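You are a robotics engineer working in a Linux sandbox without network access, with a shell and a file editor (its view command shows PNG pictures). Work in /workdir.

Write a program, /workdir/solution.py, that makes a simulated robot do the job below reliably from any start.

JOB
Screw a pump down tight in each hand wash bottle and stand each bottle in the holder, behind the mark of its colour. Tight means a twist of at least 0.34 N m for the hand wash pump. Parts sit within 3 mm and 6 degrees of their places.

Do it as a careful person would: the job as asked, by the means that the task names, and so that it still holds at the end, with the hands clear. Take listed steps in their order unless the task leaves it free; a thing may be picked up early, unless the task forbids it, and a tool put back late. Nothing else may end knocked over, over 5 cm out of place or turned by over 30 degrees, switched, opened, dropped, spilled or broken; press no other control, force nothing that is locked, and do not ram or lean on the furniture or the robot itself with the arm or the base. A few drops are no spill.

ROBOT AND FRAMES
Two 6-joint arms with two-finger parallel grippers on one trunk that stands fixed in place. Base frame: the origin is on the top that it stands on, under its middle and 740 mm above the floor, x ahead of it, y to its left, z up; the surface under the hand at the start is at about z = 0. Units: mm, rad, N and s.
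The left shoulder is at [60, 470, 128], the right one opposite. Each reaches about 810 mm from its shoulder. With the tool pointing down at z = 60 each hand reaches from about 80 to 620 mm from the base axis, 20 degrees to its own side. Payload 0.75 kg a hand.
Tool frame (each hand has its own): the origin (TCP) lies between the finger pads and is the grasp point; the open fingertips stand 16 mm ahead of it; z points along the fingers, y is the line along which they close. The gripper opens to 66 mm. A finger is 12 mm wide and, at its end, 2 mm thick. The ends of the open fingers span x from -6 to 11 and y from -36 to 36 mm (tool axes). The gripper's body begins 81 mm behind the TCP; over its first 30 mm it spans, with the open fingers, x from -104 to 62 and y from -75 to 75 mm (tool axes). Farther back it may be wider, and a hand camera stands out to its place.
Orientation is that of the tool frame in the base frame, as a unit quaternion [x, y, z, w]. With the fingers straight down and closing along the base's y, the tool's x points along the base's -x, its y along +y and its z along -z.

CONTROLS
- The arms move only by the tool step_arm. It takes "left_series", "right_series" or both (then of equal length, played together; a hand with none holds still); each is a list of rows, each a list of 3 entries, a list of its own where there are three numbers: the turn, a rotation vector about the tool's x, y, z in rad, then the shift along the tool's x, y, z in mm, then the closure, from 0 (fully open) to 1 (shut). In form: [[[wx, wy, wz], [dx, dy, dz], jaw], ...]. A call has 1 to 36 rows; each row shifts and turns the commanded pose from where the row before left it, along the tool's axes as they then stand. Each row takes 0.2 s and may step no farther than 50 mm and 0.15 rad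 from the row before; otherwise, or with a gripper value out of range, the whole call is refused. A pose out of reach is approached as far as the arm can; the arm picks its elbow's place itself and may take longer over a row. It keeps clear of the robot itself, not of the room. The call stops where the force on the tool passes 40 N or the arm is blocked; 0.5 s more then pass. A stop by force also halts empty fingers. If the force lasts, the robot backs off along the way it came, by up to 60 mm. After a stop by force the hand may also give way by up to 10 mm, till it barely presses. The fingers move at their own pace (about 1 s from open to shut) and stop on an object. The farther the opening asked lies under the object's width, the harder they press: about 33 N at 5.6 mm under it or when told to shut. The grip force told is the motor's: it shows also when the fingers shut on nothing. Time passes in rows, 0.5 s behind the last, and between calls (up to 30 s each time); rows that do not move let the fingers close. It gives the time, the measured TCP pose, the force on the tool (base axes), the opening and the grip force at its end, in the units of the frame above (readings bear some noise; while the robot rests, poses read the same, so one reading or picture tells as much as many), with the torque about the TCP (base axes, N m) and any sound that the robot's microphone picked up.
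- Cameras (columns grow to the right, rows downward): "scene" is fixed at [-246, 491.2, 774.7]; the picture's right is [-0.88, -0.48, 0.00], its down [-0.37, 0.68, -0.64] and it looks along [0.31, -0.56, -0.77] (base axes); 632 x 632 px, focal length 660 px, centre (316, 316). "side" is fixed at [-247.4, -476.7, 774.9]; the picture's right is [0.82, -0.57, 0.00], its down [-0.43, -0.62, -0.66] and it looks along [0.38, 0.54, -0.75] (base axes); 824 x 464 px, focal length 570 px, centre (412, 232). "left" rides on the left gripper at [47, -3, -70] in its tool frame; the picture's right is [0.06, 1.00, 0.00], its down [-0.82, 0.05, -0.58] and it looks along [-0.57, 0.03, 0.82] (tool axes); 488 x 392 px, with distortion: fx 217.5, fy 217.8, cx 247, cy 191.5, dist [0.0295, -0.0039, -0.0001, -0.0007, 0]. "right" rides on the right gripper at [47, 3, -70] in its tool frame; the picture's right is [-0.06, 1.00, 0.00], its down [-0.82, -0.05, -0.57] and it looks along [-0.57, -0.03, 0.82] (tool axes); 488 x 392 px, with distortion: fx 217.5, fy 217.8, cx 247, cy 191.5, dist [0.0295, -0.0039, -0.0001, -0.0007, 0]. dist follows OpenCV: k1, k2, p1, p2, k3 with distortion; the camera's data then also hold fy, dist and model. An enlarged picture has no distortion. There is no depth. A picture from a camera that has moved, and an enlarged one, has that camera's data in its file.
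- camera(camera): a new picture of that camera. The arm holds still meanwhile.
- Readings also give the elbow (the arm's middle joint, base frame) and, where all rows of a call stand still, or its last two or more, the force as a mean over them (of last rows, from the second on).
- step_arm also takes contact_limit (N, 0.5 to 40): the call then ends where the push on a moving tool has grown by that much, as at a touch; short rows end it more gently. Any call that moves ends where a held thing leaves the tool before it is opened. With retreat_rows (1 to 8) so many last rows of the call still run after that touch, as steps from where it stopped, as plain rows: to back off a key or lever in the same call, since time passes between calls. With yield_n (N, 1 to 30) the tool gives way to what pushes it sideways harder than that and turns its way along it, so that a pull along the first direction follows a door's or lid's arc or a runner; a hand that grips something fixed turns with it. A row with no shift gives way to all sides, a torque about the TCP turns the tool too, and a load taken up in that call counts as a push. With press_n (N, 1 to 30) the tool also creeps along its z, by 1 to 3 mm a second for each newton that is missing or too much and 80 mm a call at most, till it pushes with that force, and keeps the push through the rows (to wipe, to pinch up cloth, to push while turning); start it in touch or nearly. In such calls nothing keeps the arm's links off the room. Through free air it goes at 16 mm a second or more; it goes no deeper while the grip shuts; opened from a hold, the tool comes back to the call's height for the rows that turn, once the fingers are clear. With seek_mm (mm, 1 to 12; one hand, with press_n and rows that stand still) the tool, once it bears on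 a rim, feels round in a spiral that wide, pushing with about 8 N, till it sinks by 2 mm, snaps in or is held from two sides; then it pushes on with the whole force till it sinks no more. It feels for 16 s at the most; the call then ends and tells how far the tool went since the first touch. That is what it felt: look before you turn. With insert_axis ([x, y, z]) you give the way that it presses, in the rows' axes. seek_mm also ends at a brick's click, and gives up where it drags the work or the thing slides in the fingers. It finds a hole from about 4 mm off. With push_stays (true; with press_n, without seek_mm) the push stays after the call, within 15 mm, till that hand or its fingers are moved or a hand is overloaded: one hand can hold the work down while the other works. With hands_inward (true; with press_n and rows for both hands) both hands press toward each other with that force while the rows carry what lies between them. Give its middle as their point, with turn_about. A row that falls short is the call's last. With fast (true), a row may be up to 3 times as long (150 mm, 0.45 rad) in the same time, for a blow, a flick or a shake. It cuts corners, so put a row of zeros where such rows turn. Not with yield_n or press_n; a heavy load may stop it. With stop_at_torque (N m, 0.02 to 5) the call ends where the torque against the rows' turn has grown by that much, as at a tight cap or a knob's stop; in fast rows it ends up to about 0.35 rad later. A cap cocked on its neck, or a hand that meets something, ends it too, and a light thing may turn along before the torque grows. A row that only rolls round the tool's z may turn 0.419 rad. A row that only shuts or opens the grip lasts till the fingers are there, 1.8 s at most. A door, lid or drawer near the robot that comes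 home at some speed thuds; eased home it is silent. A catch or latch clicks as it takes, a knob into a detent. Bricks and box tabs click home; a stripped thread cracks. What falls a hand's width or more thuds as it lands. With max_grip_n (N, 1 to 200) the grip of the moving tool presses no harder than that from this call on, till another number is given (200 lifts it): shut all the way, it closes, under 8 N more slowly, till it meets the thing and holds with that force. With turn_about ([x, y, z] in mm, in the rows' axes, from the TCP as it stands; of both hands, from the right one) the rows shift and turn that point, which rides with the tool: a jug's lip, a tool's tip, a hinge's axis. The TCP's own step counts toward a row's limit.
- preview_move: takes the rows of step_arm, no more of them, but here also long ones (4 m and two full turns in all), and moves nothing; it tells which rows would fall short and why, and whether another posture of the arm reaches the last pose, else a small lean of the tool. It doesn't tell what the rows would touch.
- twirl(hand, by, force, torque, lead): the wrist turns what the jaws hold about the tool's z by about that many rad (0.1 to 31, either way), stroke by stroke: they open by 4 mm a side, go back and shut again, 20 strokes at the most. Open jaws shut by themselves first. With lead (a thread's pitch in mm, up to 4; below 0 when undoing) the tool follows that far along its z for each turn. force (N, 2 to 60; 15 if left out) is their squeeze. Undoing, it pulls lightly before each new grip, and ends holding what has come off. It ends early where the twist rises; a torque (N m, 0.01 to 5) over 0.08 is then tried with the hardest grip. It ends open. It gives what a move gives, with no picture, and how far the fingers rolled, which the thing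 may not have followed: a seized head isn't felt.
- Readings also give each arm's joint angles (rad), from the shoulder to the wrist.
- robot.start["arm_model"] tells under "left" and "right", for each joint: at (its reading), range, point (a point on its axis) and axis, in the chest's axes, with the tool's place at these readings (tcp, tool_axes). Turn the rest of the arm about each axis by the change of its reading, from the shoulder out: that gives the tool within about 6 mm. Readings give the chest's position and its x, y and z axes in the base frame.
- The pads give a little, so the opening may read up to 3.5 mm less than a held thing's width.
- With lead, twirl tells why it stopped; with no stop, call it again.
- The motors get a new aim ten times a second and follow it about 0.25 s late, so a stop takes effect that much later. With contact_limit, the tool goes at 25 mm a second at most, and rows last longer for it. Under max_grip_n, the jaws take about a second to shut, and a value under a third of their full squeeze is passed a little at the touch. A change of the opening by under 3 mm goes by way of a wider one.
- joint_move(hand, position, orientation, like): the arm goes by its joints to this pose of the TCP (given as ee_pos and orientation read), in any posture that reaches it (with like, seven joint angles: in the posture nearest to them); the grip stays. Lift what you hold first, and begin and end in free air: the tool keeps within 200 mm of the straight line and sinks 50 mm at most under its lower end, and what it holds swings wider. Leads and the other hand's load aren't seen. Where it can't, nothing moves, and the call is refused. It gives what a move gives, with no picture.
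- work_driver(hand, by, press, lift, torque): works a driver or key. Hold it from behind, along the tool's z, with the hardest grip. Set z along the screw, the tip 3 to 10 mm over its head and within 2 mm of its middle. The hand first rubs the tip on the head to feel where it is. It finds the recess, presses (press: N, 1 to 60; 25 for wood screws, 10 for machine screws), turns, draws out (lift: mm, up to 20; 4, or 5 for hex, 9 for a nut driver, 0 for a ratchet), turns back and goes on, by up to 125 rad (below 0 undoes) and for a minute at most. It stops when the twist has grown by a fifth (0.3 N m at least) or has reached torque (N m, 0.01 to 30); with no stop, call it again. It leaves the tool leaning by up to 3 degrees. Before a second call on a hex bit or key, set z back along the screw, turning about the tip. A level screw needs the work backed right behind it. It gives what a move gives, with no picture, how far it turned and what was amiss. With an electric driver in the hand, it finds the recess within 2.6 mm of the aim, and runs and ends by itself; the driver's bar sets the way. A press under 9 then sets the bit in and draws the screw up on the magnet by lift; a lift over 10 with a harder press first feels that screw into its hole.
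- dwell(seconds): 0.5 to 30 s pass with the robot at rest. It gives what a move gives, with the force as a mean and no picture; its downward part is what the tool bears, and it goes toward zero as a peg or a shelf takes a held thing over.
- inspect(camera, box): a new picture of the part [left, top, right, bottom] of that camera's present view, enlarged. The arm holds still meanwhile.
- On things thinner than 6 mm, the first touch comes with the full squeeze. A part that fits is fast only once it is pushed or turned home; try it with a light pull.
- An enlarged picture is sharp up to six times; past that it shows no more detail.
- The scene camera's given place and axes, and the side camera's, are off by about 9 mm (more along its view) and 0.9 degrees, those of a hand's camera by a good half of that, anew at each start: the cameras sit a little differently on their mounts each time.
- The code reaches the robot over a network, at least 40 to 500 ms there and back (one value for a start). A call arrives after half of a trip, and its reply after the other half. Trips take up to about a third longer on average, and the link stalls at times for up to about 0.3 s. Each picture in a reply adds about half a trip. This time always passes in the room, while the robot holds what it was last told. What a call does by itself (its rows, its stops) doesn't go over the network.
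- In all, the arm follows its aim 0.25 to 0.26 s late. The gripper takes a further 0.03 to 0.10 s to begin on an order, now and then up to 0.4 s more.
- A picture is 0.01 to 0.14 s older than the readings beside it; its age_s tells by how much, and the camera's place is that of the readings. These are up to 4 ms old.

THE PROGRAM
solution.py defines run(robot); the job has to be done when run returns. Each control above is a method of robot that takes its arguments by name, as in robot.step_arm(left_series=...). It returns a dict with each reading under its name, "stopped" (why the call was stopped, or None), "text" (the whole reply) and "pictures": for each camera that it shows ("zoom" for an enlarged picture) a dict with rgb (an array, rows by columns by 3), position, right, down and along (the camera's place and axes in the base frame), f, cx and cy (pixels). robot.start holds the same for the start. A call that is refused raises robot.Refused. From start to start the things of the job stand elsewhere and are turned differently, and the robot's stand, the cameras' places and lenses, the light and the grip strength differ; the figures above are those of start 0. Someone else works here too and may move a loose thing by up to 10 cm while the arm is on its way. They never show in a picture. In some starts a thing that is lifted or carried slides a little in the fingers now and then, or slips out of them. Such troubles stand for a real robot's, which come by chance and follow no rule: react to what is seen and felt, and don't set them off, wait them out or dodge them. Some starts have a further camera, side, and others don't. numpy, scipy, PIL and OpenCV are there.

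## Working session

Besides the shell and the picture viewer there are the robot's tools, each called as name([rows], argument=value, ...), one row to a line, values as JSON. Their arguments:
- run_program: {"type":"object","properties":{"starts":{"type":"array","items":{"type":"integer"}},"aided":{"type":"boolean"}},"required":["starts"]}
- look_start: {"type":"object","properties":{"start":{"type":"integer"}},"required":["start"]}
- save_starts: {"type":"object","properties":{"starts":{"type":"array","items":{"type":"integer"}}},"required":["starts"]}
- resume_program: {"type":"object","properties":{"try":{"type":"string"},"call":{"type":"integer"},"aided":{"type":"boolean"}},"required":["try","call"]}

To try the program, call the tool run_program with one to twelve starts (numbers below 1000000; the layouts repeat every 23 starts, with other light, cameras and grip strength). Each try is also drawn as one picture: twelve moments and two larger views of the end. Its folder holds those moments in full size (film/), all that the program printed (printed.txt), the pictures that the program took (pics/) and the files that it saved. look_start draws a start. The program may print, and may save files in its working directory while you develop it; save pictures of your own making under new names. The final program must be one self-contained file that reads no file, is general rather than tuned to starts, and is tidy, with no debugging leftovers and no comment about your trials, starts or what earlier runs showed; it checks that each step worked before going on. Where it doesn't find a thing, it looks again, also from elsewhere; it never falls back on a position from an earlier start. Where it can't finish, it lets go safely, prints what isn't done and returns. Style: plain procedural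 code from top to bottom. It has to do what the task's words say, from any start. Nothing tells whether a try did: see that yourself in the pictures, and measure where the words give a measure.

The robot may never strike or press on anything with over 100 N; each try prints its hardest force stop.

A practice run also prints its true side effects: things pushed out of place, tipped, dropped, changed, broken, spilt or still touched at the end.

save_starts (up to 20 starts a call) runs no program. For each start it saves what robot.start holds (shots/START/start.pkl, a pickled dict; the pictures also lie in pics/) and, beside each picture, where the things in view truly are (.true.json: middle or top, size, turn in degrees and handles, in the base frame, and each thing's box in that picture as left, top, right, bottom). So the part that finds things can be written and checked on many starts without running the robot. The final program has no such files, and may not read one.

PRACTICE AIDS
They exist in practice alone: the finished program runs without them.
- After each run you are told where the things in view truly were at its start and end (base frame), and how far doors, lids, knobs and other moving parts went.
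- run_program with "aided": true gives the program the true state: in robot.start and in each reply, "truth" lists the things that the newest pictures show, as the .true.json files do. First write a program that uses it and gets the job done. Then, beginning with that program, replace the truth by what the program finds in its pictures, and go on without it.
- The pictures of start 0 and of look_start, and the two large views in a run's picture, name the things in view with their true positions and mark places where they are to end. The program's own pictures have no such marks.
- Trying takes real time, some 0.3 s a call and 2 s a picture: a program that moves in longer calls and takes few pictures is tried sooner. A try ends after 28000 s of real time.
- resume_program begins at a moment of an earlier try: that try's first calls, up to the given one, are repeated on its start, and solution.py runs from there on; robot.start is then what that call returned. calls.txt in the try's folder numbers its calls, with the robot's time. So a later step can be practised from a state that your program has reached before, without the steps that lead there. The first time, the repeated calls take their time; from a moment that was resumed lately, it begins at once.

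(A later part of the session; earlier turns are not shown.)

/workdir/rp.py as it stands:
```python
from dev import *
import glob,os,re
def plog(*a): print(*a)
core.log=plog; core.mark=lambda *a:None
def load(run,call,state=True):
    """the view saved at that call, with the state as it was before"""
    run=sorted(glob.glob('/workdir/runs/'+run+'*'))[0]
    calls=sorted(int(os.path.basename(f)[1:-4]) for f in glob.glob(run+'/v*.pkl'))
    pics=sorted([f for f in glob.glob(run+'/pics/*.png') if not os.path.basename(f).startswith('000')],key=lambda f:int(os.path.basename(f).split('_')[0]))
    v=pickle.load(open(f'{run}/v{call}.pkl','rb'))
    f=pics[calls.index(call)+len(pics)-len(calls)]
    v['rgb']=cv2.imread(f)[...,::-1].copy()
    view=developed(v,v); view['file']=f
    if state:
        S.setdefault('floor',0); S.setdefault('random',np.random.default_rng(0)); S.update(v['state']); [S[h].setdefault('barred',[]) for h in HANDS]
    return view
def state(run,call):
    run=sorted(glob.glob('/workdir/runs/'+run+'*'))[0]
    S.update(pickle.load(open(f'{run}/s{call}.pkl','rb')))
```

run_program(starts=[207,209,210,211,212,213,214,215,227,228,229,231])

```text
start 207: the program ran to its end; ended at 809 s after 484 calls; force stops 0; side effects: none; picture: runs/038_start207/film.png
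truly, at the start (base frame, mm): bottle holder middle [193.0, -36.0, 14.0], turned -76.0 degrees; hand wash bottle middle [36.0, -140.0, 56.0], turned -24.0 degrees; hand wash bottle middle [130.0, 126.0, 56.0], turned -89.0 degrees; hand wash pump middle [80.0, 261.0, 11.0], turned -131.0 degrees; hand wash pump middle [124.0, -269.0, 11.0], turned -79.0 degrees; hand wash leaflet middle [433.0, -50.0, 133.0], turned -79.0 degrees
truly, at the end (base frame, mm): bottle holder middle [193.0, -36.0, 14.0], turned -76.0 degrees; hand wash bottle middle [187.0, 11.0, 64.0], turned -108.0 degrees; hand wash bottle middle [208.0, -81.0, 64.0], turned -54.0 degrees; hand wash pump middle [211.0, -94.0, 80.0], turned -76.0 degrees; hand wash pump middle [190.0, -2.0, 80.0], turned -76.0 degrees
Both pumps are tight and both bottles stand in the holder.

start 209: the program ran to its end; ended at 899 s after 482 calls; force stops 0; side effects: none; picture: runs/038_start209/film.png
truly, at the start (base frame, mm): bottle holder middle [183.0, 46.0, 14.0], turned -85.0 degrees; hand wash bottle middle [124.0, -102.0, 56.0], turned -83.0 degrees; hand wash bottle middle [3.0, 129.0, 56.0], turned -106.0 degrees; hand wash pump middle [171.0, 280.0, 11.0], turned -124.0 degrees; hand wash pump middle [122.0, -230.0, 11.0], turned -55.0 degrees; hand wash leaflet middle [425.0, -21.0, 133.0], turned -97.0 degrees
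truly, at the end (base frame, mm): bottle holder middle [183.0, 46.0, 14.0], turned -85.0 degrees; hand wash bottle middle [184.0, 94.0, 64.0], turned -64.0 degrees; hand wash bottle middle [193.0, 0.0, 64.0], turned -64.0 degrees; hand wash pump middle [194.0, -13.0, 80.0], turned -85.0 degrees; hand wash pump middle [185.0, 81.0, 80.0], turned -85.0 degrees
Both pumps are tight and both bottles stand in the holder.

start 210: the program ran to its end; ended at 827 s after 484 calls; force stops 0; side effects: none; picture: runs/038_start210/film.png
truly, at the start (base frame, mm): bottle holder middle [206.0, 40.0, 14.0], turned -84.0 degrees; hand wash bottle middle [193.0, -127.0, 56.0], turned -25.0 degrees; hand wash bottle middle [-3.0, 130.0, 56.0], turned -90.0 degrees; hand wash pump middle [204.0, 215.0, 11.0], turned -80.0 degrees; hand wash pump middle [175.0, -272.0, 11.0], turned -62.0 degrees; hand wash leaflet middle [421.0, -9.0, 133.0], turned -88.0 degrees
truly, at the end (base frame, mm): bottle holder middle [206.0, 40.0, 14.0], turned -84.0 degrees; hand wash bottle middle [205.0, 89.0, 64.0], turned -134.0 degrees; hand wash bottle middle [217.0, -5.0, 64.0], turned -48.0 degrees; hand wash pump middle [218.0, -19.0, 80.0], turned -85.0 degrees; hand wash pump middle [206.0, 75.0, 80.0], turned -85.0 degrees
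Both pumps are tight and both bottles stand in the holder.

start 211: the program ran to its end; ended at 968 s after 487 calls; force stops 0; side effects: none; picture: runs/038_start211/film.png
truly, at the start (base frame, mm): bottle holder middle [145.0, 80.0, 14.0], turned -81.0 degrees; hand wash bottle middle [143.0, -130.0, 56.0], turned 62.0 degrees; hand wash bottle middle [178.0, 231.0, 56.0], turned -79.0 degrees; hand wash pump middle [28.0, 319.0, 11.0], turned -116.0 degrees; hand wash pump middle [219.0, -245.0, 11.0], turned -78.0 degrees; hand wash leaflet middle [455.0, 113.0, 133.0], turned -82.0 degrees
truly, at the end (base frame, mm): bottle holder middle [145.0, 80.0, 14.0], turned -81.0 degrees; hand wash bottle middle [144.0, 127.0, 64.0], turned 58.0 degrees; hand wash bottle middle [159.0, 32.0, 64.0], turned 60.0 degrees; hand wash pump middle [161.0, 18.0, 80.0], turned -80.0 degrees; hand wash pump middle [146.0, 114.0, 80.0], turned -80.0 degrees; hand wash leaflet middle [455.0, 113.0, 133.0], turned -82.0 degrees
Both pumps are tight and both bottles stand in the holder.

start 212: the program ran to its end; ended at 984 s after 477 calls; force stops 0; side effects: none; picture: runs/038_start212/film.png
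truly, at the start (base frame, mm): bottle holder middle [180.0, -56.0, 14.0], turned 141.0 degrees; hand wash bottle middle [21.0, -135.0, 56.0], turned -62.0 degrees; hand wash bottle middle [25.0, 102.0, 56.0], turned -101.0 degrees; hand wash pump middle [105.0, 202.0, 11.0], turned -86.0 degrees; hand wash pump middle [125.0, -280.0, 11.0], turned -104.0 degrees; hand wash leaflet middle [445.0, -15.0, 133.0], turned -97.0 degrees
truly, at the end (base frame, mm): bottle holder middle [180.0, -56.0, 14.0], turned 141.0 degrees; hand wash bottle middle [211.0, -92.0, 64.0], turned 158.0 degrees; hand wash bottle middle [140.0, -33.0, 64.0], turned 155.0 degrees; hand wash pump middle [129.0, -24.0, 80.0], turned 140.0 degrees; hand wash pump middle [201.0, -83.0, 80.0], turned 141.0 degrees
Both pumps are tight and both bottles stand in the holder.

start 213: the program ran to its end; ended at 988 s after 483 calls; force stops 0; side effects: none; picture: runs/038_start213/film.png
truly, at the start (base frame, mm): bottle holder middle [163.0, -66.0, 14.0], turned -101.0 degrees; hand wash bottle middle [20.0, -141.0, 56.0], turned -68.0 degrees; hand wash bottle middle [188.0, 123.0, 56.0], turned -122.0 degrees; hand wash pump middle [46.0, 133.0, 11.0], turned -140.0 degrees; hand wash pump middle [129.0, -347.0, 11.0], turned -106.0 degrees
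truly, at the end (base frame, mm): bottle holder middle [163.0, -66.0, 14.0], turned -101.0 degrees; hand wash bottle middle [178.0, -19.0, 64.0], turned -86.0 degrees; hand wash bottle middle [161.0, -112.0, 64.0], turned -113.0 degrees; hand wash pump middle [158.0, -126.0, 80.0], turned -101.0 degrees; hand wash pump middle [175.0, -33.0, 80.0], turned -101.0 degrees
Trouble: the purple bottle has slipped out of the hand
Both pumps are tight and both bottles stand in the holder.

start 214: the program ran to its end; ended at 833 s after 498 calls; force stops 0; side effects: none; picture: runs/038_start214/film.png
truly, at the start (base frame, mm): bottle holder middle [220.0, 145.0, 14.0], turned -88.0 degrees; hand wash bottle middle [68.0, 93.0, 56.0], turned 51.0 degrees; hand wash bottle middle [65.0, 215.0, 56.0], turned 43.0 degrees; hand wash pump middle [206.0, 359.0, 11.0], turned -137.0 degrees; hand wash pump middle [193.0, -104.0, 11.0], turned -107.0 degrees
truly, at the end (base frame, mm): bottle holder middle [220.0, 145.0, 14.0], turned -88.0 degrees; hand wash bottle middle [225.0, 191.0, 64.0], turned -20.0 degrees; hand wash bottle middle [227.0, 97.0, 64.0], turned 86.0 degrees; hand wash pump middle [228.0, 83.0, 80.0], turned -88.0 degrees; hand wash pump middle [226.0, 177.0, 80.0], turned -88.0 degrees
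Both pumps are tight and both bottles stand in the holder.

start 215: the program ran to its end; ended at 1057 s after 485 calls; force stops 0; side effects: none; picture: runs/038_start215/film.png
truly, at the start (base frame, mm): bottle holder middle [184.0, -58.0, 14.0], turned -87.0 degrees; hand wash bottle middle [65.0, -139.0, 56.0], turned -70.0 degrees; hand wash bottle middle [105.0, 128.0, 56.0], turned -34.0 degrees; hand wash pump middle [166.0, 248.0, 11.0], turned -105.0 degrees; hand wash pump middle [126.0, -275.0, 11.0], turned -90.0 degrees; hand wash leaflet middle [386.0, -48.0, 133.0], turned -100.0 degrees
truly, at the end (base frame, mm): bottle holder middle [184.0, -58.0, 14.0], turned -87.0 degrees; hand wash bottle middle [186.0, -11.0, 64.0], turned -95.0 degrees; hand wash bottle middle [191.0, -104.0, 64.0], turned -8.0 degrees; hand wash pump middle [191.0, -117.0, 80.0], turned -87.0 degrees; hand wash pump middle [187.0, -25.0, 80.0], turned -87.0 degrees
Both pumps are tight and both bottles stand in the holder.

start 227: the program ran to its end; ended at 851 s after 469 calls; force stops 0; side effects: none; picture: runs/038_start227/film.png
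truly, at the start (base frame, mm): bottle holder middle [217.0, 68.0, 14.0], turned -68.0 degrees; hand wash bottle middle [88.0, -99.0, 56.0], turned -125.0 degrees; hand wash bottle middle [5.0, 150.0, 56.0], turned -74.0 degrees; hand wash pump middle [183.0, 340.0, 11.0], turned -125.0 degrees; hand wash pump middle [269.0, -245.0, 11.0], turned -99.0 degrees; hand wash leaflet middle [446.0, 87.0, 133.0], turned -84.0 degrees
truly, at the end (base frame, mm): bottle holder middle [217.0, 68.0, 14.0], turned -68.0 degrees; hand wash bottle middle [204.0, 117.0, 64.0], turned -112.0 degrees; hand wash bottle middle [241.0, 27.0, 64.0], turned -14.0 degrees; hand wash pump middle [246.0, 14.0, 80.0], turned -67.0 degrees; hand wash pump middle [209.0, 104.0, 80.0], turned -67.0 degrees
Both pumps are tight and both bottles stand in the holder.

start 228: the program ran to its end; ended at 926 s after 500 calls; force stops 0; side effects: none; picture: runs/038_start228/film.png
truly, at the start (base frame, mm): bottle holder middle [210.0, 17.0, 14.0], turned -83.0 degrees; hand wash bottle middle [0.0, -160.0, 56.0], turned -166.0 degrees; hand wash bottle middle [18.0, 130.0, 56.0], turned -125.0 degrees; hand wash pump middle [170.0, 252.0, 11.0], turned -83.0 degrees; hand wash pump middle [216.0, -162.0, 11.0], turned -98.0 degrees; hand wash leaflet middle [421.0, -45.0, 133.0], turned -90.0 degrees
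truly, at the end (base frame, mm): bottle holder middle [210.0, 17.0, 14.0], turned -83.0 degrees; hand wash bottle middle [208.0, 66.0, 64.0], turned 176.0 degrees; hand wash bottle middle [221.0, -27.0, 64.0], turned -79.0 degrees; hand wash pump middle [222.0, -41.0, 80.0], turned -83.0 degrees; hand wash pump middle [210.0, 53.0, 80.0], turned -83.0 degrees
Both pumps are tight and both bottles stand in the holder.

start 229: the program ran to its end; ended at 785 s after 466 calls; force stops 0; side effects: none; picture: runs/038_start229/film.png
truly, at the start (base frame, mm): bottle holder middle [186.0, 62.0, 14.0], turned -103.0 degrees; hand wash bottle middle [118.0, -137.0, 56.0], turned -173.0 degrees; hand wash bottle middle [23.0, 217.0, 56.0], turned 85.0 degrees; hand wash pump middle [176.0, 313.0, 11.0], turned -131.0 degrees; hand wash pump middle [175.0, -237.0, 11.0], turned -88.0 degrees; hand wash leaflet middle [406.0, 5.0, 133.0], turned -88.0 degrees
truly, at the end (base frame, mm): bottle holder middle [186.0, 62.0, 14.0], turned -103.0 degrees; hand wash bottle middle [201.0, 107.0, 64.0], turned 72.0 degrees; hand wash bottle middle [182.0, 14.0, 64.0], turned 128.0 degrees; hand wash pump middle [178.0, 1.0, 80.0], turned -104.0 degrees; hand wash pump middle [198.0, 93.0, 80.0], turned -104.0 degrees
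Both pumps are tight and both bottles stand in the holder.

start 231: the program ran to its end; ended at 776 s after 476 calls; force stops 0; side effects: none; picture: runs/038_start231/film.png
truly, at the start (base frame, mm): bottle holder middle [229.0, 90.0, 14.0], turned 94.0 degrees; hand wash bottle middle [184.0, -84.0, 56.0], turned -143.0 degrees; hand wash bottle middle [28.0, 134.0, 56.0], turned -76.0 degrees; hand wash pump middle [106.0, 286.0, 11.0], turned -76.0 degrees; hand wash pump middle [175.0, -297.0, 11.0], turned -93.0 degrees; hand wash leaflet middle [456.0, 79.0, 133.0], turned -98.0 degrees
truly, at the end (base frame, mm): bottle holder middle [229.0, 90.0, 14.0], turned 94.0 degrees; hand wash bottle middle [227.0, 45.0, 64.0], turned 32.0 degrees; hand wash bottle middle [221.0, 137.0, 64.0], turned 148.0 degrees; hand wash pump middle [220.0, 150.0, 80.0], turned 94.0 degrees; hand wash pump middle [226.0, 58.0, 80.0], turned 95.0 degrees
Trouble: the purple bottle is not where it was
Both pumps are tight and both bottles stand in the holder.
```

```bash
cd /workdir && cmp solution.py final_1.py && echo same && ls runs | tail -15 && wc -l solution.py && ls src
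```

```text
same
035_start104
036_start109
037_start110
038_start207
038_start209
038_start210
038_start211
038_start212
038_start213
038_start214
038_start215
038_start227
038_start228
038_start229
038_start231
1910 solution.py
10_head.py
20_kin.py
30_move.py
40_room.py
50_see.py
55_find.py
60_cal.py
65_look.py
70_plan.py
80_work.py
90_main.py
```

```bash
cd /workdir && for s in 213 231; do echo == $s; cat runs/038_start$s/printed.txt; ls runs/038_start$s; done
```

```text
== 213
Trouble: the purple bottle has slipped out of the hand
Both pumps are tight and both bottles stand in the holder.
calls.txt
film
film.png
pics
printed.txt
solution.py
== 231
Trouble: the purple bottle is not where it was
Both pumps are tight and both bottles stand in the holder.
calls.txt
film
film.png
pics
printed.txt
solution.py
```

View /workdir/runs/038_start213/film.png

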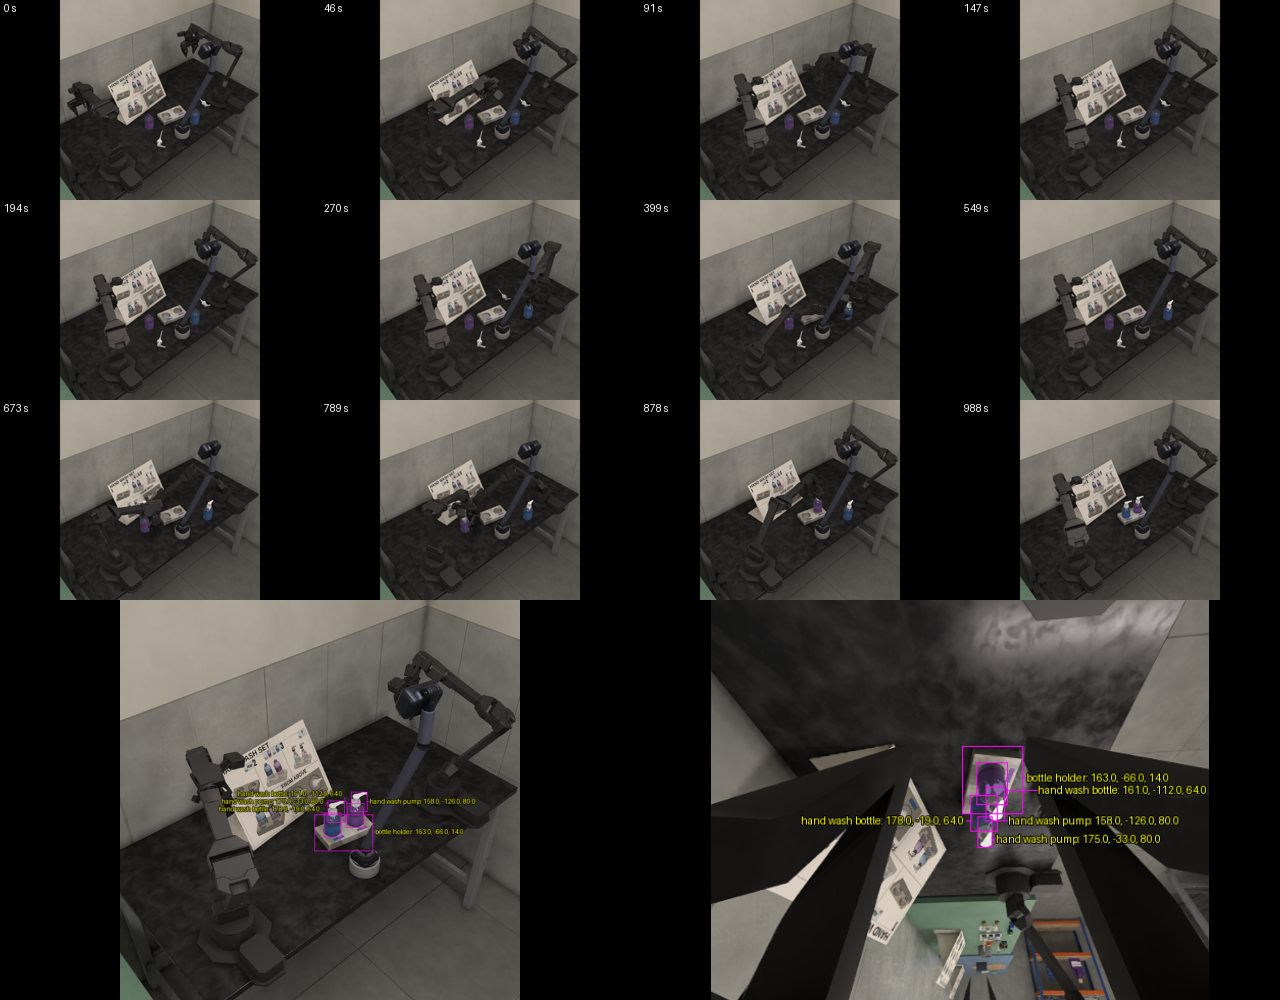

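View /workdir/runs/038_start231/film.png

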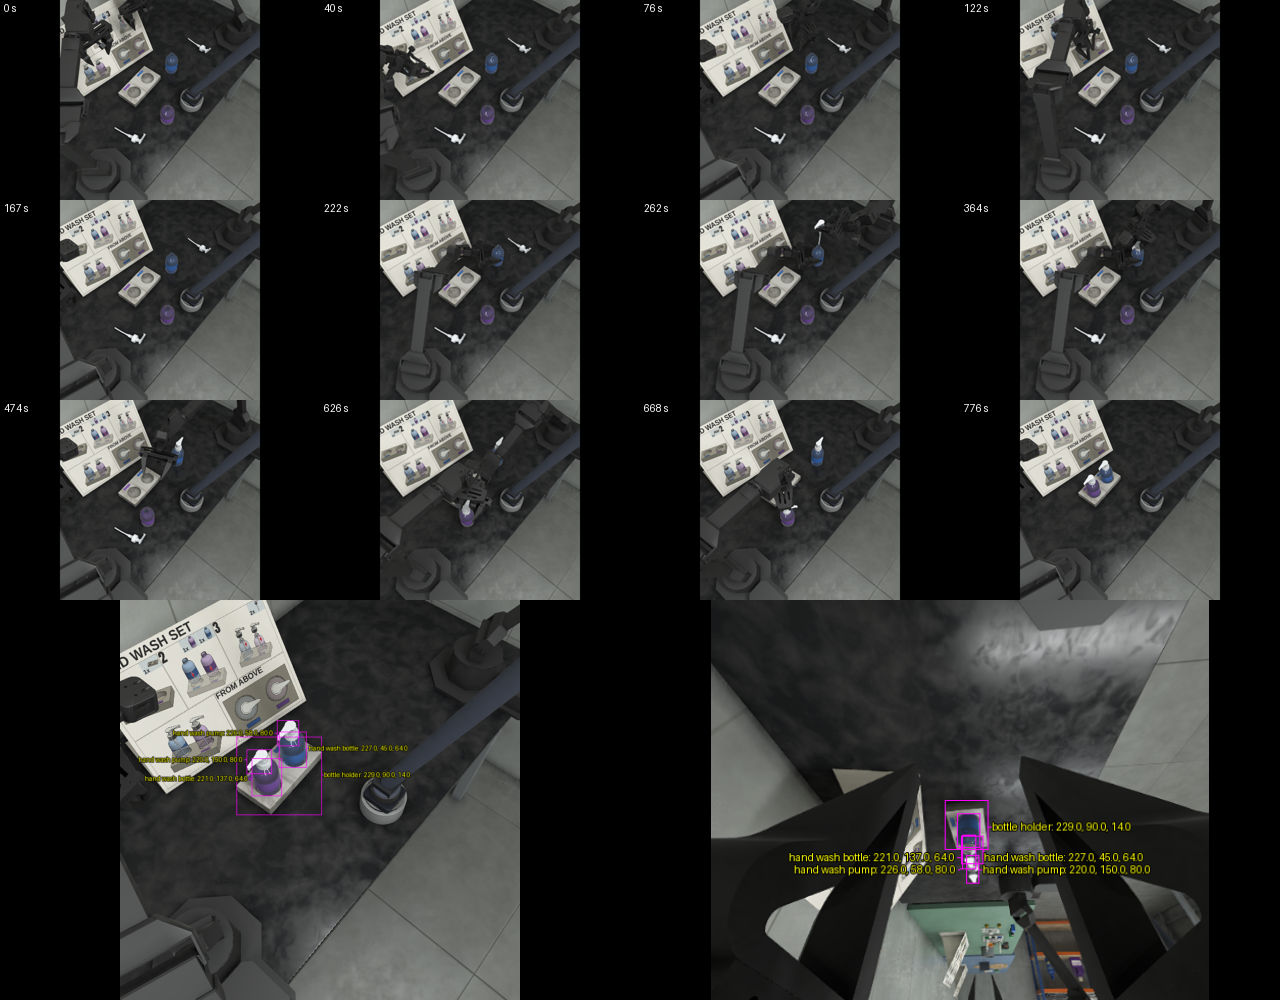

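```bash
cd /workdir && ls runs/038_start231/film runs/038_start231/pics | head -80; wc -l runs/038_start231/calls.txt; cat show.sh sum.sh pv.py
```

```text
runs/038_start231/film:
00_0s.png
01_40s.png
02_76s.png
03_122s.png
04_167s.png
05_222s.png
06_262s.png
07_364s.png
08_474s.png
09_626s.png
10_668s.png
11_776s.png

runs/038_start231/pics:
000_left.json
000_left.png
000_right.json
000_right.png
000_scene.json
000_scene.png
000_side.json
000_side.png
006_scene.json
006_scene.png
009_left.json
009_left.png
012_left.json
012_left.png
016_left.json
016_left.png
019_left.json
019_left.png
021_left.json
021_left.png
025_right.json
025_right.png
028_right.json
028_right.png
031_right.json
031_right.png
033_right.json
033_right.png
040_right.json
040_right.png
047_left.json
047_left.png
049_left.json
049_left.png
053_left.json
053_left.png
057_left.json
057_left.png
061_left.json
061_left.png
066_right.json
066_right.png
069_right.json
069_right.png
071_right.json
071_right.png
075_right.json
075_right.png
079_right.json
079_right.png
083_left.json
083_left.png
084_right.json
084_right.png
085_scene.json
085_scene.png
086_left.json
086_left.png
087_right.json
087_right.png
088_scene.json
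088_scene.png
089_side.json
089_side.png
095_left.json
476 runs/038_start231/calls.txt
#!/bin/bash
grep -v -E "refind|cal (left|right)" runs/$1/log.txt | cut -c1-${2:-170}
#!/bin/bash
for d in runs/$1_*; do echo "== $d"; grep -E "Trouble|MOVED|STOP|TIGHT|TEXT${2:+|$2}" $d/log.txt | cut -c1-190 | awk '!(/TEXT/ && n++>2)'; grep -E "While|Not done|Error" $d/printed.txt; done
"""pv.py RUN call call ...: montage of the pictures at those calls, with the model outlines as believed"""
from rp import *
run=sys.argv[1]; ims=[]
for c in sys.argv[2:]:
    v=load(run,int(c)); k=640/v['rgb'].shape[1]; im=cv2.resize(v['rgb'][...,::-1].copy(),None,fx=k,fy=k,interpolation=cv2.INTER_CUBIC)
    for n in S['things']:
        if n=='leaflet': continue
        try:
            for u in pixels(v,outline_points(v,n,where(n),5)): cv2.circle(im,tuple((np.clip((u+.5)*k-.5,-1e4,1e4)*16).astype(int).tolist()),14,(0,255,0),-1,cv2.LINE_AA,4)
        except Exception as e: pass
    o=np.zeros((560,640,3),np.uint8); s=min(1,560/im.shape[0]); im=cv2.resize(im,None,fx=s,fy=s); o[:im.shape[0],:im.shape[1]]=im[:560,:640]
    cv2.putText(o,'#'+c+' '+v['camera'],(5,18),0,.6,(0,255,255)); ims.append(o)
while len(ims)%3: ims.append(ims[0]*0)
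cv2.imwrite('v/p.png',np.vstack([np.hstack(ims[i:i+3]) for i in range(0,len(ims),3)]))
```

```bash
cd /workdir && sed -n 1,420p solution.py
```

```text
"""Screws a pump into each hand wash bottle and stands each bottle in the holder.

Lengths are in mm and angles in rad. A pose is a 4 x 4 matrix in the base frame.
"""
from contextlib import contextmanager
from itertools import islice

import cv2
import numpy as np
from scipy.optimize import least_squares
from scipy.sparse.csgraph import dijkstra
from scipy.spatial.distance import cdist
from scipy.spatial.transform import Rotation

HANDS = ("left", "right")
OTHER = {"left": "right", "right": "left"}
COLOURS = ("blue", "purple")
UP = np.array([0.0, 0.0, 1.0])

# What the program knows: the robot, its last readings, each arm's state and the things found.
S = {}


class Trouble(Exception):
    """A step did not work; the message says which."""


# ---------------------------------------------------------------- geometry

def unit(v):
    return np.asarray(v, float) / np.linalg.norm(v)


def rot(v):
    return cv2.Rodrigues(np.asarray(v, float))[0]


def pose(R, p):
    T = np.eye(4)
    T[:3, :3], T[:3, 3] = R, p
    return T


def inv(T):
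    return pose(T[:3, :3].T, -T[:3, :3].T @ T[:3, 3])


def apply(T, P):
    return np.asarray(P, float) @ T[:3, :3].T + T[:3, 3]


def twist(v):
    """The pose that turns by the rotation vector v[:3] and shifts by v[3:]."""
    return pose(rot(v[:3]), v[3:])


def untwist(T):
    return np.r_[Rotation.from_matrix(T[:3, :3]).as_rotvec(), T[:3, 3]]


def frame(p, z, x):
    """The pose at p with its z along z and its x as near to x as may be."""
    z = unit(z)
    x = unit(np.asarray(x, float) - z * np.dot(x, z))
    return pose(np.c_[x, np.cross(z, x), z], p)


def flat(x, y, yaw=0.0, z=0.0):
    return pose(rot([0, 0, yaw]), [x, y, z])


def moved(T, shift):
    return pose(T[:3, :3], T[:3, 3] + shift)


def heading(angle):
    return np.array([np.cos(angle), np.sin(angle), 0.0])


def bearing(v):
    return np.arctan2(v[1], v[0])


def levelled(T):
    return flat(T[0, 3], T[1, 3], bearing(T[:3, 0]))


def lean(T):
    return np.arccos(np.clip(T[2, 2], -1, 1))


# ---------------------------------------------------------------- the arms' kinematics

SHOULDER = {"left": np.array([60.0, 470.0, 128.0]), "right": np.array([60.0, -470.0, 128.0])}
SENSE = {"left": -1.0, "right": 1.0}
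UPPER_ARM = np.array([59.55, 0.0, 300.0])
FOREARM, WRIST_TO_TCP = 300.0, 199.8
# The joints' ranges, less a margin; the elbow and the wrist also keep off their straight postures.
LOW = np.array([-2.9, -1.7, 0.42, -2.95, 0.25, -2.98])
HIGH = np.array([2.9, 1.17, 3.0, 2.95, 2.15, 2.98])
# The wrist's roll is planned between minus and plus this angle.
ROLL = 2.85
OPEN = 66.0


def turns(axis, angles):
    R = np.zeros((len(angles), 3, 3))
    i, j = (axis + 1) % 3, (axis + 2) % 3
    R[:, axis, axis] = 1
    R[:, i, i] = R[:, j, j] = np.cos(angles)
    R[:, j, i] = np.sin(angles)
    R[:, i, j] = -np.sin(angles)
    return R


def chain(hand, Q):
    """Tool poses, elbows and wrists for rows of joint angles."""
    Q, s = np.atleast_2d(Q), SENSE[hand]
    R = turns(2, s * Q[:, 0]) @ turns(1, Q[:, 1])
    elbow = SHOULDER[hand] + R @ UPPER_ARM
    R = R @ turns(1, Q[:, 2])
    wrist = elbow + FOREARM * R[:, :, 2]
    T = np.tile(np.eye(4), (len(Q), 1, 1))
    T[:, :3, :3] = R @ turns(2, s * Q[:, 3]) @ turns(1, Q[:, 4]) @ turns(2, s * Q[:, 5])
    T[:, :3, 3] = wrist + WRIST_TO_TCP * T[:, :3, 2]
    base = S[hand]["base"]
    return base @ T, apply(base, elbow), apply(base, wrist)


def fk(hand, q):
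    return chain(hand, q)[0][0]


def ik(hand, T):
    """Rows of joint angles (elbow up, wrist bent forward) for tool poses; NaN out of reach."""
    T, s = inv(S[hand]["base"]) @ np.reshape(T, (-1, 4, 4)), SENSE[hand]
    w = T[:, :3, 3] - WRIST_TO_TCP * T[:, :3, 2] - SHOULDER[hand]
    d, upper = np.linalg.norm(w, axis=1), np.linalg.norm(UPPER_ARM)
    yaw, slope = np.arctan2(w[:, 1], w[:, 0]), np.arccos(w[:, 2] / d)
    with np.errstate(invalid="ignore"):
        q2 = slope - np.arccos((upper ** 2 + d ** 2 - FOREARM ** 2) / (2 * upper * d))
        fore = slope + np.arccos((FOREARM ** 2 + d ** 2 - upper ** 2) / (2 * FOREARM * d))
    q2 -= np.arctan2(UPPER_ARM[0], UPPER_ARM[2])
    M = turns(1, -fore) @ turns(2, -yaw) @ T[:, :3, :3]
    return np.c_[s * yaw, q2, fore - q2, s * np.arctan2(M[:, 1, 2], M[:, 0, 2]),
                 np.arccos(np.clip(M[:, 2, 2], -1, 1)), s * np.arctan2(M[:, 2, 1], -M[:, 2, 0])]


def slack(hand, Q):
    """How far each row of true joint angles is from its nearest limit; below 0 out of reach."""
    Q = np.atleast_2d(Q) - S[hand]["offset"]
    return np.nan_to_num(np.minimum(Q - LOW, HIGH - Q).min(1), nan=-1.0)


def motor_angles(hand):
    """The joints as the motors read them, made finer by the TCP's reading."""
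    now = S["now"]
    q = np.array(now[hand + "_joint angles"])[[0, 1, 3, 4, 5, 6]]
    P = chain(hand, q + np.r_[np.zeros((1, 6)), 1e-4 * np.eye(6)])[0][:, :3, 3]
    J = (P[1:] - P[0]).T / 1e-4
    miss = apply(S[hand]["base"], now[hand + "_ee_pos"]) - P[0]
    return q + J.T @ np.linalg.solve(J @ J.T + 1e4 * np.eye(3), miss)


def angles(hand):
    return motor_angles(hand) + S[hand]["offset"]


def tool(hand):
    return fk(hand, angles(hand))


def width(hand):
    return S["now"][hand + "_grip_width"]


# ---------------------------------------------------------------- moving the soft joints

# How far each joint trails its command through friction.
FRICTION = np.array([4.0, 9.0, 8.5, 4.0, 2.5, 5.0]) * 1e-3


def sag(hand, Q):
    """How far the shoulder and the elbow come to rest below their commands."""
    T, elbow, wrist = chain(hand, Q)
    out = np.c_[np.cos(SENSE[hand] * Q[:, 0]), np.sin(SENSE[hand] * Q[:, 0])]
    e, w, t = (((P - SHOULDER[hand])[:, :2] * out).sum(1) for P in (elbow, wrist, T[:, :3, 3]))
    load = 0.35 * S[hand]["laden"]
    forearm = (1.25 + load) * (w - e) + (0.38 + load) * (t - w)
    drop = np.zeros_like(Q)
    drop[:, 1] = 2.4e-5 * ((2.25 + load) * e + forearm)
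    drop[:, 2] = 2.6e-5 * forearm
    return drop


def rest_command(hand):
    """The command under which the arm would rest where it is now."""
    q = motor_angles(hand)
    return q - sag(hand, q[None])[0]


def step(hand, rows, **options):
    S["now"] = S["robot"].step_arm(**{hand + "_series": rows}, **options)
    return S["now"]["stopped"]


def follow(hand, Q, **options):
    """Runs through rows of true joint angles, one in 0.2 s. Returns why it stopped, or None."""
    arm = S[hand]
    Q = np.atleast_2d(Q) - arm["offset"]
    last, commands = motor_angles(hand), [arm["command"]]
    for q, drop in zip(Q, sag(hand, Q)):
        arm["drag"] = np.clip(arm["drag"] + 4 * (q - last), -FRICTION, FRICTION)
        commands.append(q - drop + arm["drag"])
        last = q
    T = chain(hand, np.array(commands))[0]
    rows = []
    for a, b in zip(T, T[1:]):
        d = untwist(inv(a) @ b)
        n = int(max(np.linalg.norm(d[:3]) / 0.145, np.linalg.norm(d[3:]) / 49)) + 1
        for k in range(n):
            shift = rot(-d[:3] * k / n) @ d[3:] / n
            rows.append([(d[:3] / n).tolist(), shift.tolist(), arm["jaw"]])
    for i in range(0, len(rows), 36):
        stopped = step(hand, rows[i:i + 36], **options)
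        if stopped:
            arm["command"], arm["drag"] = rest_command(hand), np.zeros(6)
            return stopped
    arm["command"] = commands[-1]
    return None


def paced(hand, Q, speed):
    """Rows along a path of joint angles, at speed mm a row, with a soft start and stop."""
    Q = np.array(Q)
    T = chain(hand, Q)[0]
    length = np.maximum(np.linalg.norm(np.diff(T[:, :3, 3], axis=0), axis=1),
                        260 * np.abs(np.diff(Q, axis=0)).max(1))
    along = np.r_[0, np.cumsum(length + 1e-9)]
    n = int(np.ceil(along[-1] / speed)) + 3
    k = np.arange(n)
    s = np.cumsum(np.minimum(1, np.minimum((k + 1) / 2.5, ((n - k) / 4) ** 1.5)))
    return np.array([np.interp(s / s[-1] * along[-1], along, column) for column in Q.T]).T


def line(hand, A, B):
    """Joint angles along the straight line from one tool pose to another."""
    d = untwist(inv(A) @ B)
    n = int(max(np.linalg.norm(d[:3]) / 0.06, np.linalg.norm(d[3:]) / 10)) + 2
    return ik(hand, [A @ twist(d * t) for t in np.linspace(0, 1, n)])


def settle(hand, q, within=1.0):
    """Nudges an arm in free air till its TCP is that near to where the joint angles put it."""
    for _ in range(4):
        error = angles(hand) - q
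        miss = np.linalg.norm(tool(hand)[:3, 3] - fk(hand, q)[:3, 3])
        if miss < within and np.abs(error).max() < 0.02:
            return
        if miss > 2.5 or np.abs(error).max() > 0.02:
            S[hand]["command"] = S[hand]["command"] + 0.8 * error
        if follow(hand, [q, q]):
            raise Trouble(f"the {hand} arm was stopped near where it is sent")
    if np.linalg.norm(tool(hand)[:3, 3] - fk(hand, q)[:3, 3]) > 4 + 3 * within:
        if "robot's body" in S["now"]["text"]:
            S[hand]["barred"].append(q)
        raise Trouble(f"the {hand} arm does not get to where it is sent")


def slide(hand, T, speed=10, within=None, **options):
    """Moves the tool along a straight line. Returns why it stopped, or None."""
    Q = line(hand, tool(hand), T)
    if slack(hand, Q).min() < -0.04:
        raise Trouble(f"a pose is out of the {hand} arm's reach")
    stopped = follow(hand, paced(hand, Q, speed), **options)
    if within and not stopped:
        settle(hand, Q[-1], within)
    return stopped


def set_jaws(hand, opening, **options):
    """Opens or shuts the fingers, and returns the opening that they come to."""
    S[hand]["jaw"] = max(1 - opening / OPEN, 0.0)
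    still = [[0, 0, 0], [0, 0, 0], S[hand]["jaw"]]
    step(hand, [still], **options)
    for _ in range(4):
        before = width(hand)
        step(hand, [still])
        if abs(width(hand) - before) < 0.4:
            break
    return width(hand)


# ---------------------------------------------------------------- keeping clear

# Balls (x, y, z, radius) that cover the gripper's body, a bottle and a pump in their own frames.
# A bottle's frame is at its foot. A pump's is amid its collar, z to the head and x along the nozzle.
BALLS = {
    "gripper": [(x, y, -90, 20) for x in (-8, 10) for y in (-58, -29, 0, 29, 58)]
    + [(52, 0, -86, 12), (48, 0, -100, 14), (0, 0, -125, 32), (0, 0, -165, 35), (0, 0, -200, 38),
       (-42, 0, -122, 20), (-80, 10, -122, 27), (-80, -10, -122, 27), (-98, 0, -126, 15)],
    "bottle": [(18 * np.cos(a), 18 * np.sin(a), 12, 12) for a in np.arange(6) * np.pi / 3]
    + [(0, 0, 36, 31), (0, 0, 66, 31), (0, 0, 100, 16)],
    "pump": [(0, 0, 0, 17), (0, 0, 22, 13), (18, 0, 25, 8), (36, 0, 23, 8), (0, 0, -22, 8),
             (0, 0, -38, 5), (1, 0, -53, 4), (2, 0, -68, 4), (3, 0, -83, 4), (4, 0, -97, 4)],
}
FINGER = [(1, 2, 11, 5), (1, 4, 0, 7), (1, 9, -14, 11), (-9, 14, -30, 11), (9, 14, -30, 11),
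          (-16, 18, -46, 12), (16, 18, -46, 12), (-21, 20, -61, 12), (21, 20, -61, 12)]
ARM_BALLS = 11
HOLDER_HALF = np.array([95.0, 50.0, 14.0])
LEAFLET_HALF = np.array([210.0, 97.0, 133.0])
LEAFLET_FACE = unit([0.0, -265.0, 160.0])


def kind(name):
    return name.split()[-1]


def placed(T, name):
    """The balls (x, y, z, radius) of a thing at T; those of a bottle include the pump that is in it."""
    balls = np.array(BALLS[kind(name)], float)
    if name in S["collar"]:
        balls = np.r_[balls, np.add(BALLS["pump"][:4], [0, 0, S["collar"][name], 0])]
    return np.c_[apply(T, balls[:, :3]), balls[:, 3]]


def ball_gap(a, b):
    return (cdist(a[:, :3], b[:, :3]) - a[:, 3:] - b[:, 3]).min()


def where(name):
    """A thing's pose, also while it is carried."""
    for hand in HANDS:
        if name in S[hand]["load"]:
            return tool(hand) @ S[hand]["load"][name]
    return S["things"][name]


def arm_balls(hand, Q, opening=OPEN, loaded=True):
    """Centres (for each row of joint angles) and radii of balls that cover an arm and its load."""
    T, elbow, wrist = chain(hand, Q)
    fingers = [(x, side * (opening / 2 + y), z, r) for x, y, z, r in FINGER for side in (-1, 1)]
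    loads = [placed(held, name) for name, held in S[hand]["load"].items() if loaded]
    balls = np.vstack([fingers, BALLS["gripper"], *loads])
    P = balls[:, :3] @ T[:, :3, :3].transpose(0, 2, 1) + T[:, None, :3, 3]
    upper = SHOULDER[hand] + np.linspace(0.5, 1, 4)[:, None] * (elbow - SHOULDER[hand])[:, None]
    fore = elbow[:, None] + np.linspace(0.1, 0.9, 7)[:, None] * (wrist - elbow)[:, None]
    return np.concatenate([P, upper, fore], 1), np.r_[balls[:, 3], [50] * 4, [36] * 7]


def beyond(D):
    """The distance from a solid, given how far points lie outside each pair of its faces."""
    return np.linalg.norm(np.maximum(D, 0), axis=-1) + np.minimum(D.max(-1), 0)


def room_gap(P, skip=()):
    """Distances of points from the wall, the robot's mast and all behind it, its feet, the holder and the leaflet."""
    foot, mast = np.array([0.0, 0.0, 90.0]), np.array([-160.0, 0.0, 470.0])
    along = np.clip((P - foot) @ mast / (mast @ mast), 0, 1.3)
    gaps = [630 - P[..., 0], 600 - np.abs(P[..., 1]),
            np.linalg.norm(P - foot - along[..., None] * mast, axis=-1) - 26,
            np.where(P[..., 0] < along * mast[0], np.abs(P[..., 1]), np.inf)]
    side = np.abs(P[..., 1]) - SHOULDER["left"][1]
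    from_mast, from_shoulder = np.hypot(P[..., 0], P[..., 1]), np.hypot(P[..., 0] - SHOULDER["left"][0], side)
    for out, top in ((from_mast - 48, 100), (from_shoulder - 104, 12), (from_shoulder - 63, 80),
                     (from_shoulder - 42, 160), (np.maximum(np.abs(side) - 46, P[..., 0]), 54)):
        gaps.append(beyond(np.stack([out, P[..., 2] - top], -1)))
    for name, half in (("holder", HOLDER_HALF), ("leaflet", LEAFLET_HALF)):
        if name in S["things"] and name not in skip:
            L = apply(inv(S["things"][name]), P)
            gap = beyond(np.abs(L - half[2] * UP) - half)
            if name == "leaflet":
                gap = np.maximum(gap, (L + [0, half[1], 0]) @ LEAFLET_FACE)
            gaps.append(gap)
    return np.min(gaps, 0)


def guard_gap(hand, Q, opening):
    """How far a gripper is from the drum round its arm's foot, and from other poses, that the robot bars."""
    half = ([(x, opening / 2 + 10, z) for x in (-10, 12) for z in (0, -35, -70)] + [(-24, 70, -86), (18, 70, -86)]
            + [(x, y, z) for x in (-92, 48) for y in (0, 21) for z in (-90, -135)])
    T = chain(hand, Q - S[hand]["offset"])[0]
    P = np.r_[half, np.multiply(half, [1, -1, 1])] @ T[:, :3, :3].transpose(0, 2, 1) + T[:, None, :3, 3]
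    out = np.linalg.norm((P - SHOULDER[hand])[..., :2], axis=-1)
    gap = beyond(np.stack([out - 114, P[..., 2] - 104], -1)).min(1)
    for q in S[hand]["barred"]:
        gap = np.minimum(gap, 200 * np.abs(Q - q).max(1) - 25)
    return gap


def clearance(hand, Q, skip=(), opening=OPEN, other=None):
    """The arm's least distance from anything, for rows of joint angles.

    skip names things, "table" or "arm" (the other one) to leave out; other is where that arm is.
    """
    P, radii = arm_balls(hand, np.nan_to_num(Q), opening)
    gap = room_gap(P, skip)
    q, own = np.nan_to_num(np.atleast_2d(Q)), P[:, :-ARM_BALLS] - SHOULDER[hand]
    upper = (turns(2, SENSE[hand] * q[:, 0]) @ turns(1, q[:, 1]))[:, None, :, 2]
    along = np.clip((own * upper).sum(-1, keepdims=True), 0, UPPER_ARM[2])
    gap[:, :-ARM_BALLS] = np.minimum(gap[:, :-ARM_BALLS], np.linalg.norm(own - along * upper, axis=-1) - 25)
    if "table" not in skip:
        gap = np.minimum(gap, P[..., 2] - S["floor"])
    carried = [name for h in HANDS for name in S[h]["load"]]
    balls = [placed(T, name) for name, T in S["things"].items()
             if kind(name) in BALLS and name not in skip and name not in carried]
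    if "arm" not in skip:
        centres, sizes = arm_balls(OTHER[hand], angles(OTHER[hand]) if other is None else other)
        balls.append(np.c_[centres[0], sizes])
    if balls:
        balls = np.vstack(balls)
        near = (cdist(P.reshape(-1, 3), balls[:, :3]) - balls[:, 3]).min(1)
        gap = np.minimum(gap, near.reshape(gap.shape))
    return np.minimum((gap - radii).min(1), guard_gap(hand, q, opening))


def leeway(hand, poses, skip=(), opening=OPEN, other=None):
    """The clearance at tool poses; less where a joint nears its limit, and below 0 out of reach."""
    Q = ik(hand, np.array(poses))
    room = 250 * slack(hand, Q)
```

```bash
cd /workdir && mkdir -p v && python3 -c "
import cv2,numpy as np
r='runs/038_start231/film/'
ims=[cv2.imread(r+f) for f in ['04_167s.png','07_364s.png','08_474s.png','11_776s.png']]
print([i.shape for i in ims])
cv2.imwrite('v/m231.png',np.vstack([np.hstack(ims[:2]),np.hstack(ims[2:])]))
"; awk 'NR>200 && NR<320' runs/038_start231/calls.txt | cut -c1-140
```

```text
[(400, 640, 3), (400, 640, 3), (400, 640, 3), (400, 640, 3)]
201 362.5 s step_arm
202 363.5 s step_arm
203 364.3 s step_arm
204 365.4 s step_arm
205 366.6 s step_arm
206 367.8 s step_arm
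207 369.0 s step_arm
208 370.2 s step_arm
209 371.3 s step_arm
210 372.5 s step_arm
211 373.7 s step_arm
212 374.8 s step_arm
213 376.0 s step_arm
214 377.1 s step_arm
215 378.1 s step_arm
216 378.9 s step_arm
217 381.0 s step_arm
218 381.1 s inspect
219 388.9 s step_arm
220 389.9 s step_arm
221 390.6 s step_arm
222 393.4 s step_arm
223 398.2 s step_arm
224 400.8 s step_arm
225 401.5 s step_arm
226 407.2 s step_arm
227 407.3 s camera
228 407.5 s camera
229 407.9 s camera
230 408.0 s inspect
231 410.0 s step_arm
232 410.1 s inspect
233 412.5 s step_arm
234 414.2 s step_arm
235 414.9 s step_arm
236 416.9 s step_arm
237 416.9 s inspect
238 419.7 s step_arm
239 419.8 s inspect
240 422.1 s step_arm
241 423.6 s step_arm
242 425.6 s step_arm
243 426.4 s step_arm
244 429.1 s step_arm
245 429.2 s inspect
246 434.7 s step_arm
247 435.8 s step_arm
248 436.6 s step_arm
249 441.6 s step_arm
250 441.7 s camera
251 441.9 s camera
252 442.4 s camera
253 444.6 s step_arm
254 444.7 s inspect
255 446.9 s step_arm
256 447.9 s step_arm
257 447.9 s inspect
258 448.0 s camera
259 448.9 s step_arm
260 449.7 s step_arm
261 452.1 s step_arm
262 458.7 s step_arm
263 458.8 s camera
264 458.9 s camera
265 461.8 s step_arm
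266 462.7 s step_arm
267 462.8 s camera
268 462.9 s inspect
269 465.6 s step_arm
270 466.6 s step_arm
271 467.5 s step_arm
272 467.6 s camera
273 467.8 s camera
274 473.9 s step_arm
275 474.0 s camera
276 474.2 s camera
277 474.7 s camera
278 477.6 s step_arm
279 477.6 s inspect
280 479.9 s step_arm
281 479.9 s inspect
282 482.5 s step_arm
283 484.0 s step_arm
284 484.8 s step_arm
285 486.1 s step_arm
286 490.9 s step_arm
287 491.8 s step_arm
288 491.9 s camera
289 492.1 s camera
290 496.8 s step_arm
291 496.8 s inspect
292 498.8 s step_arm
293 499.8 s step_arm
294 499.9 s inspect
295 502.3 s step_arm
296 503.2 s step_arm
297 504.2 s step_arm
298 505.4 s step_arm
299 506.1 s step_arm
300 508.9 s step_arm
301 508.9 s inspect
302 517.6 s step_arm
303 521.1 s step_arm
304 521.2 s inspect
305 521.7 s inspect
306 524.0 s step_arm
307 525.0 s step_arm
308 527.2 s step_arm
309 527.3 s inspect
310 530.9 s step_arm
311 531.0 s inspect
312 534.6 s step_arm
313 535.7 s step_arm
314 536.8 s step_arm
315 537.7 s step_arm
316 538.7 s step_arm
317 540.6 s step_arm
318 540.7 s inspect
319 542.7 s step_arm
```

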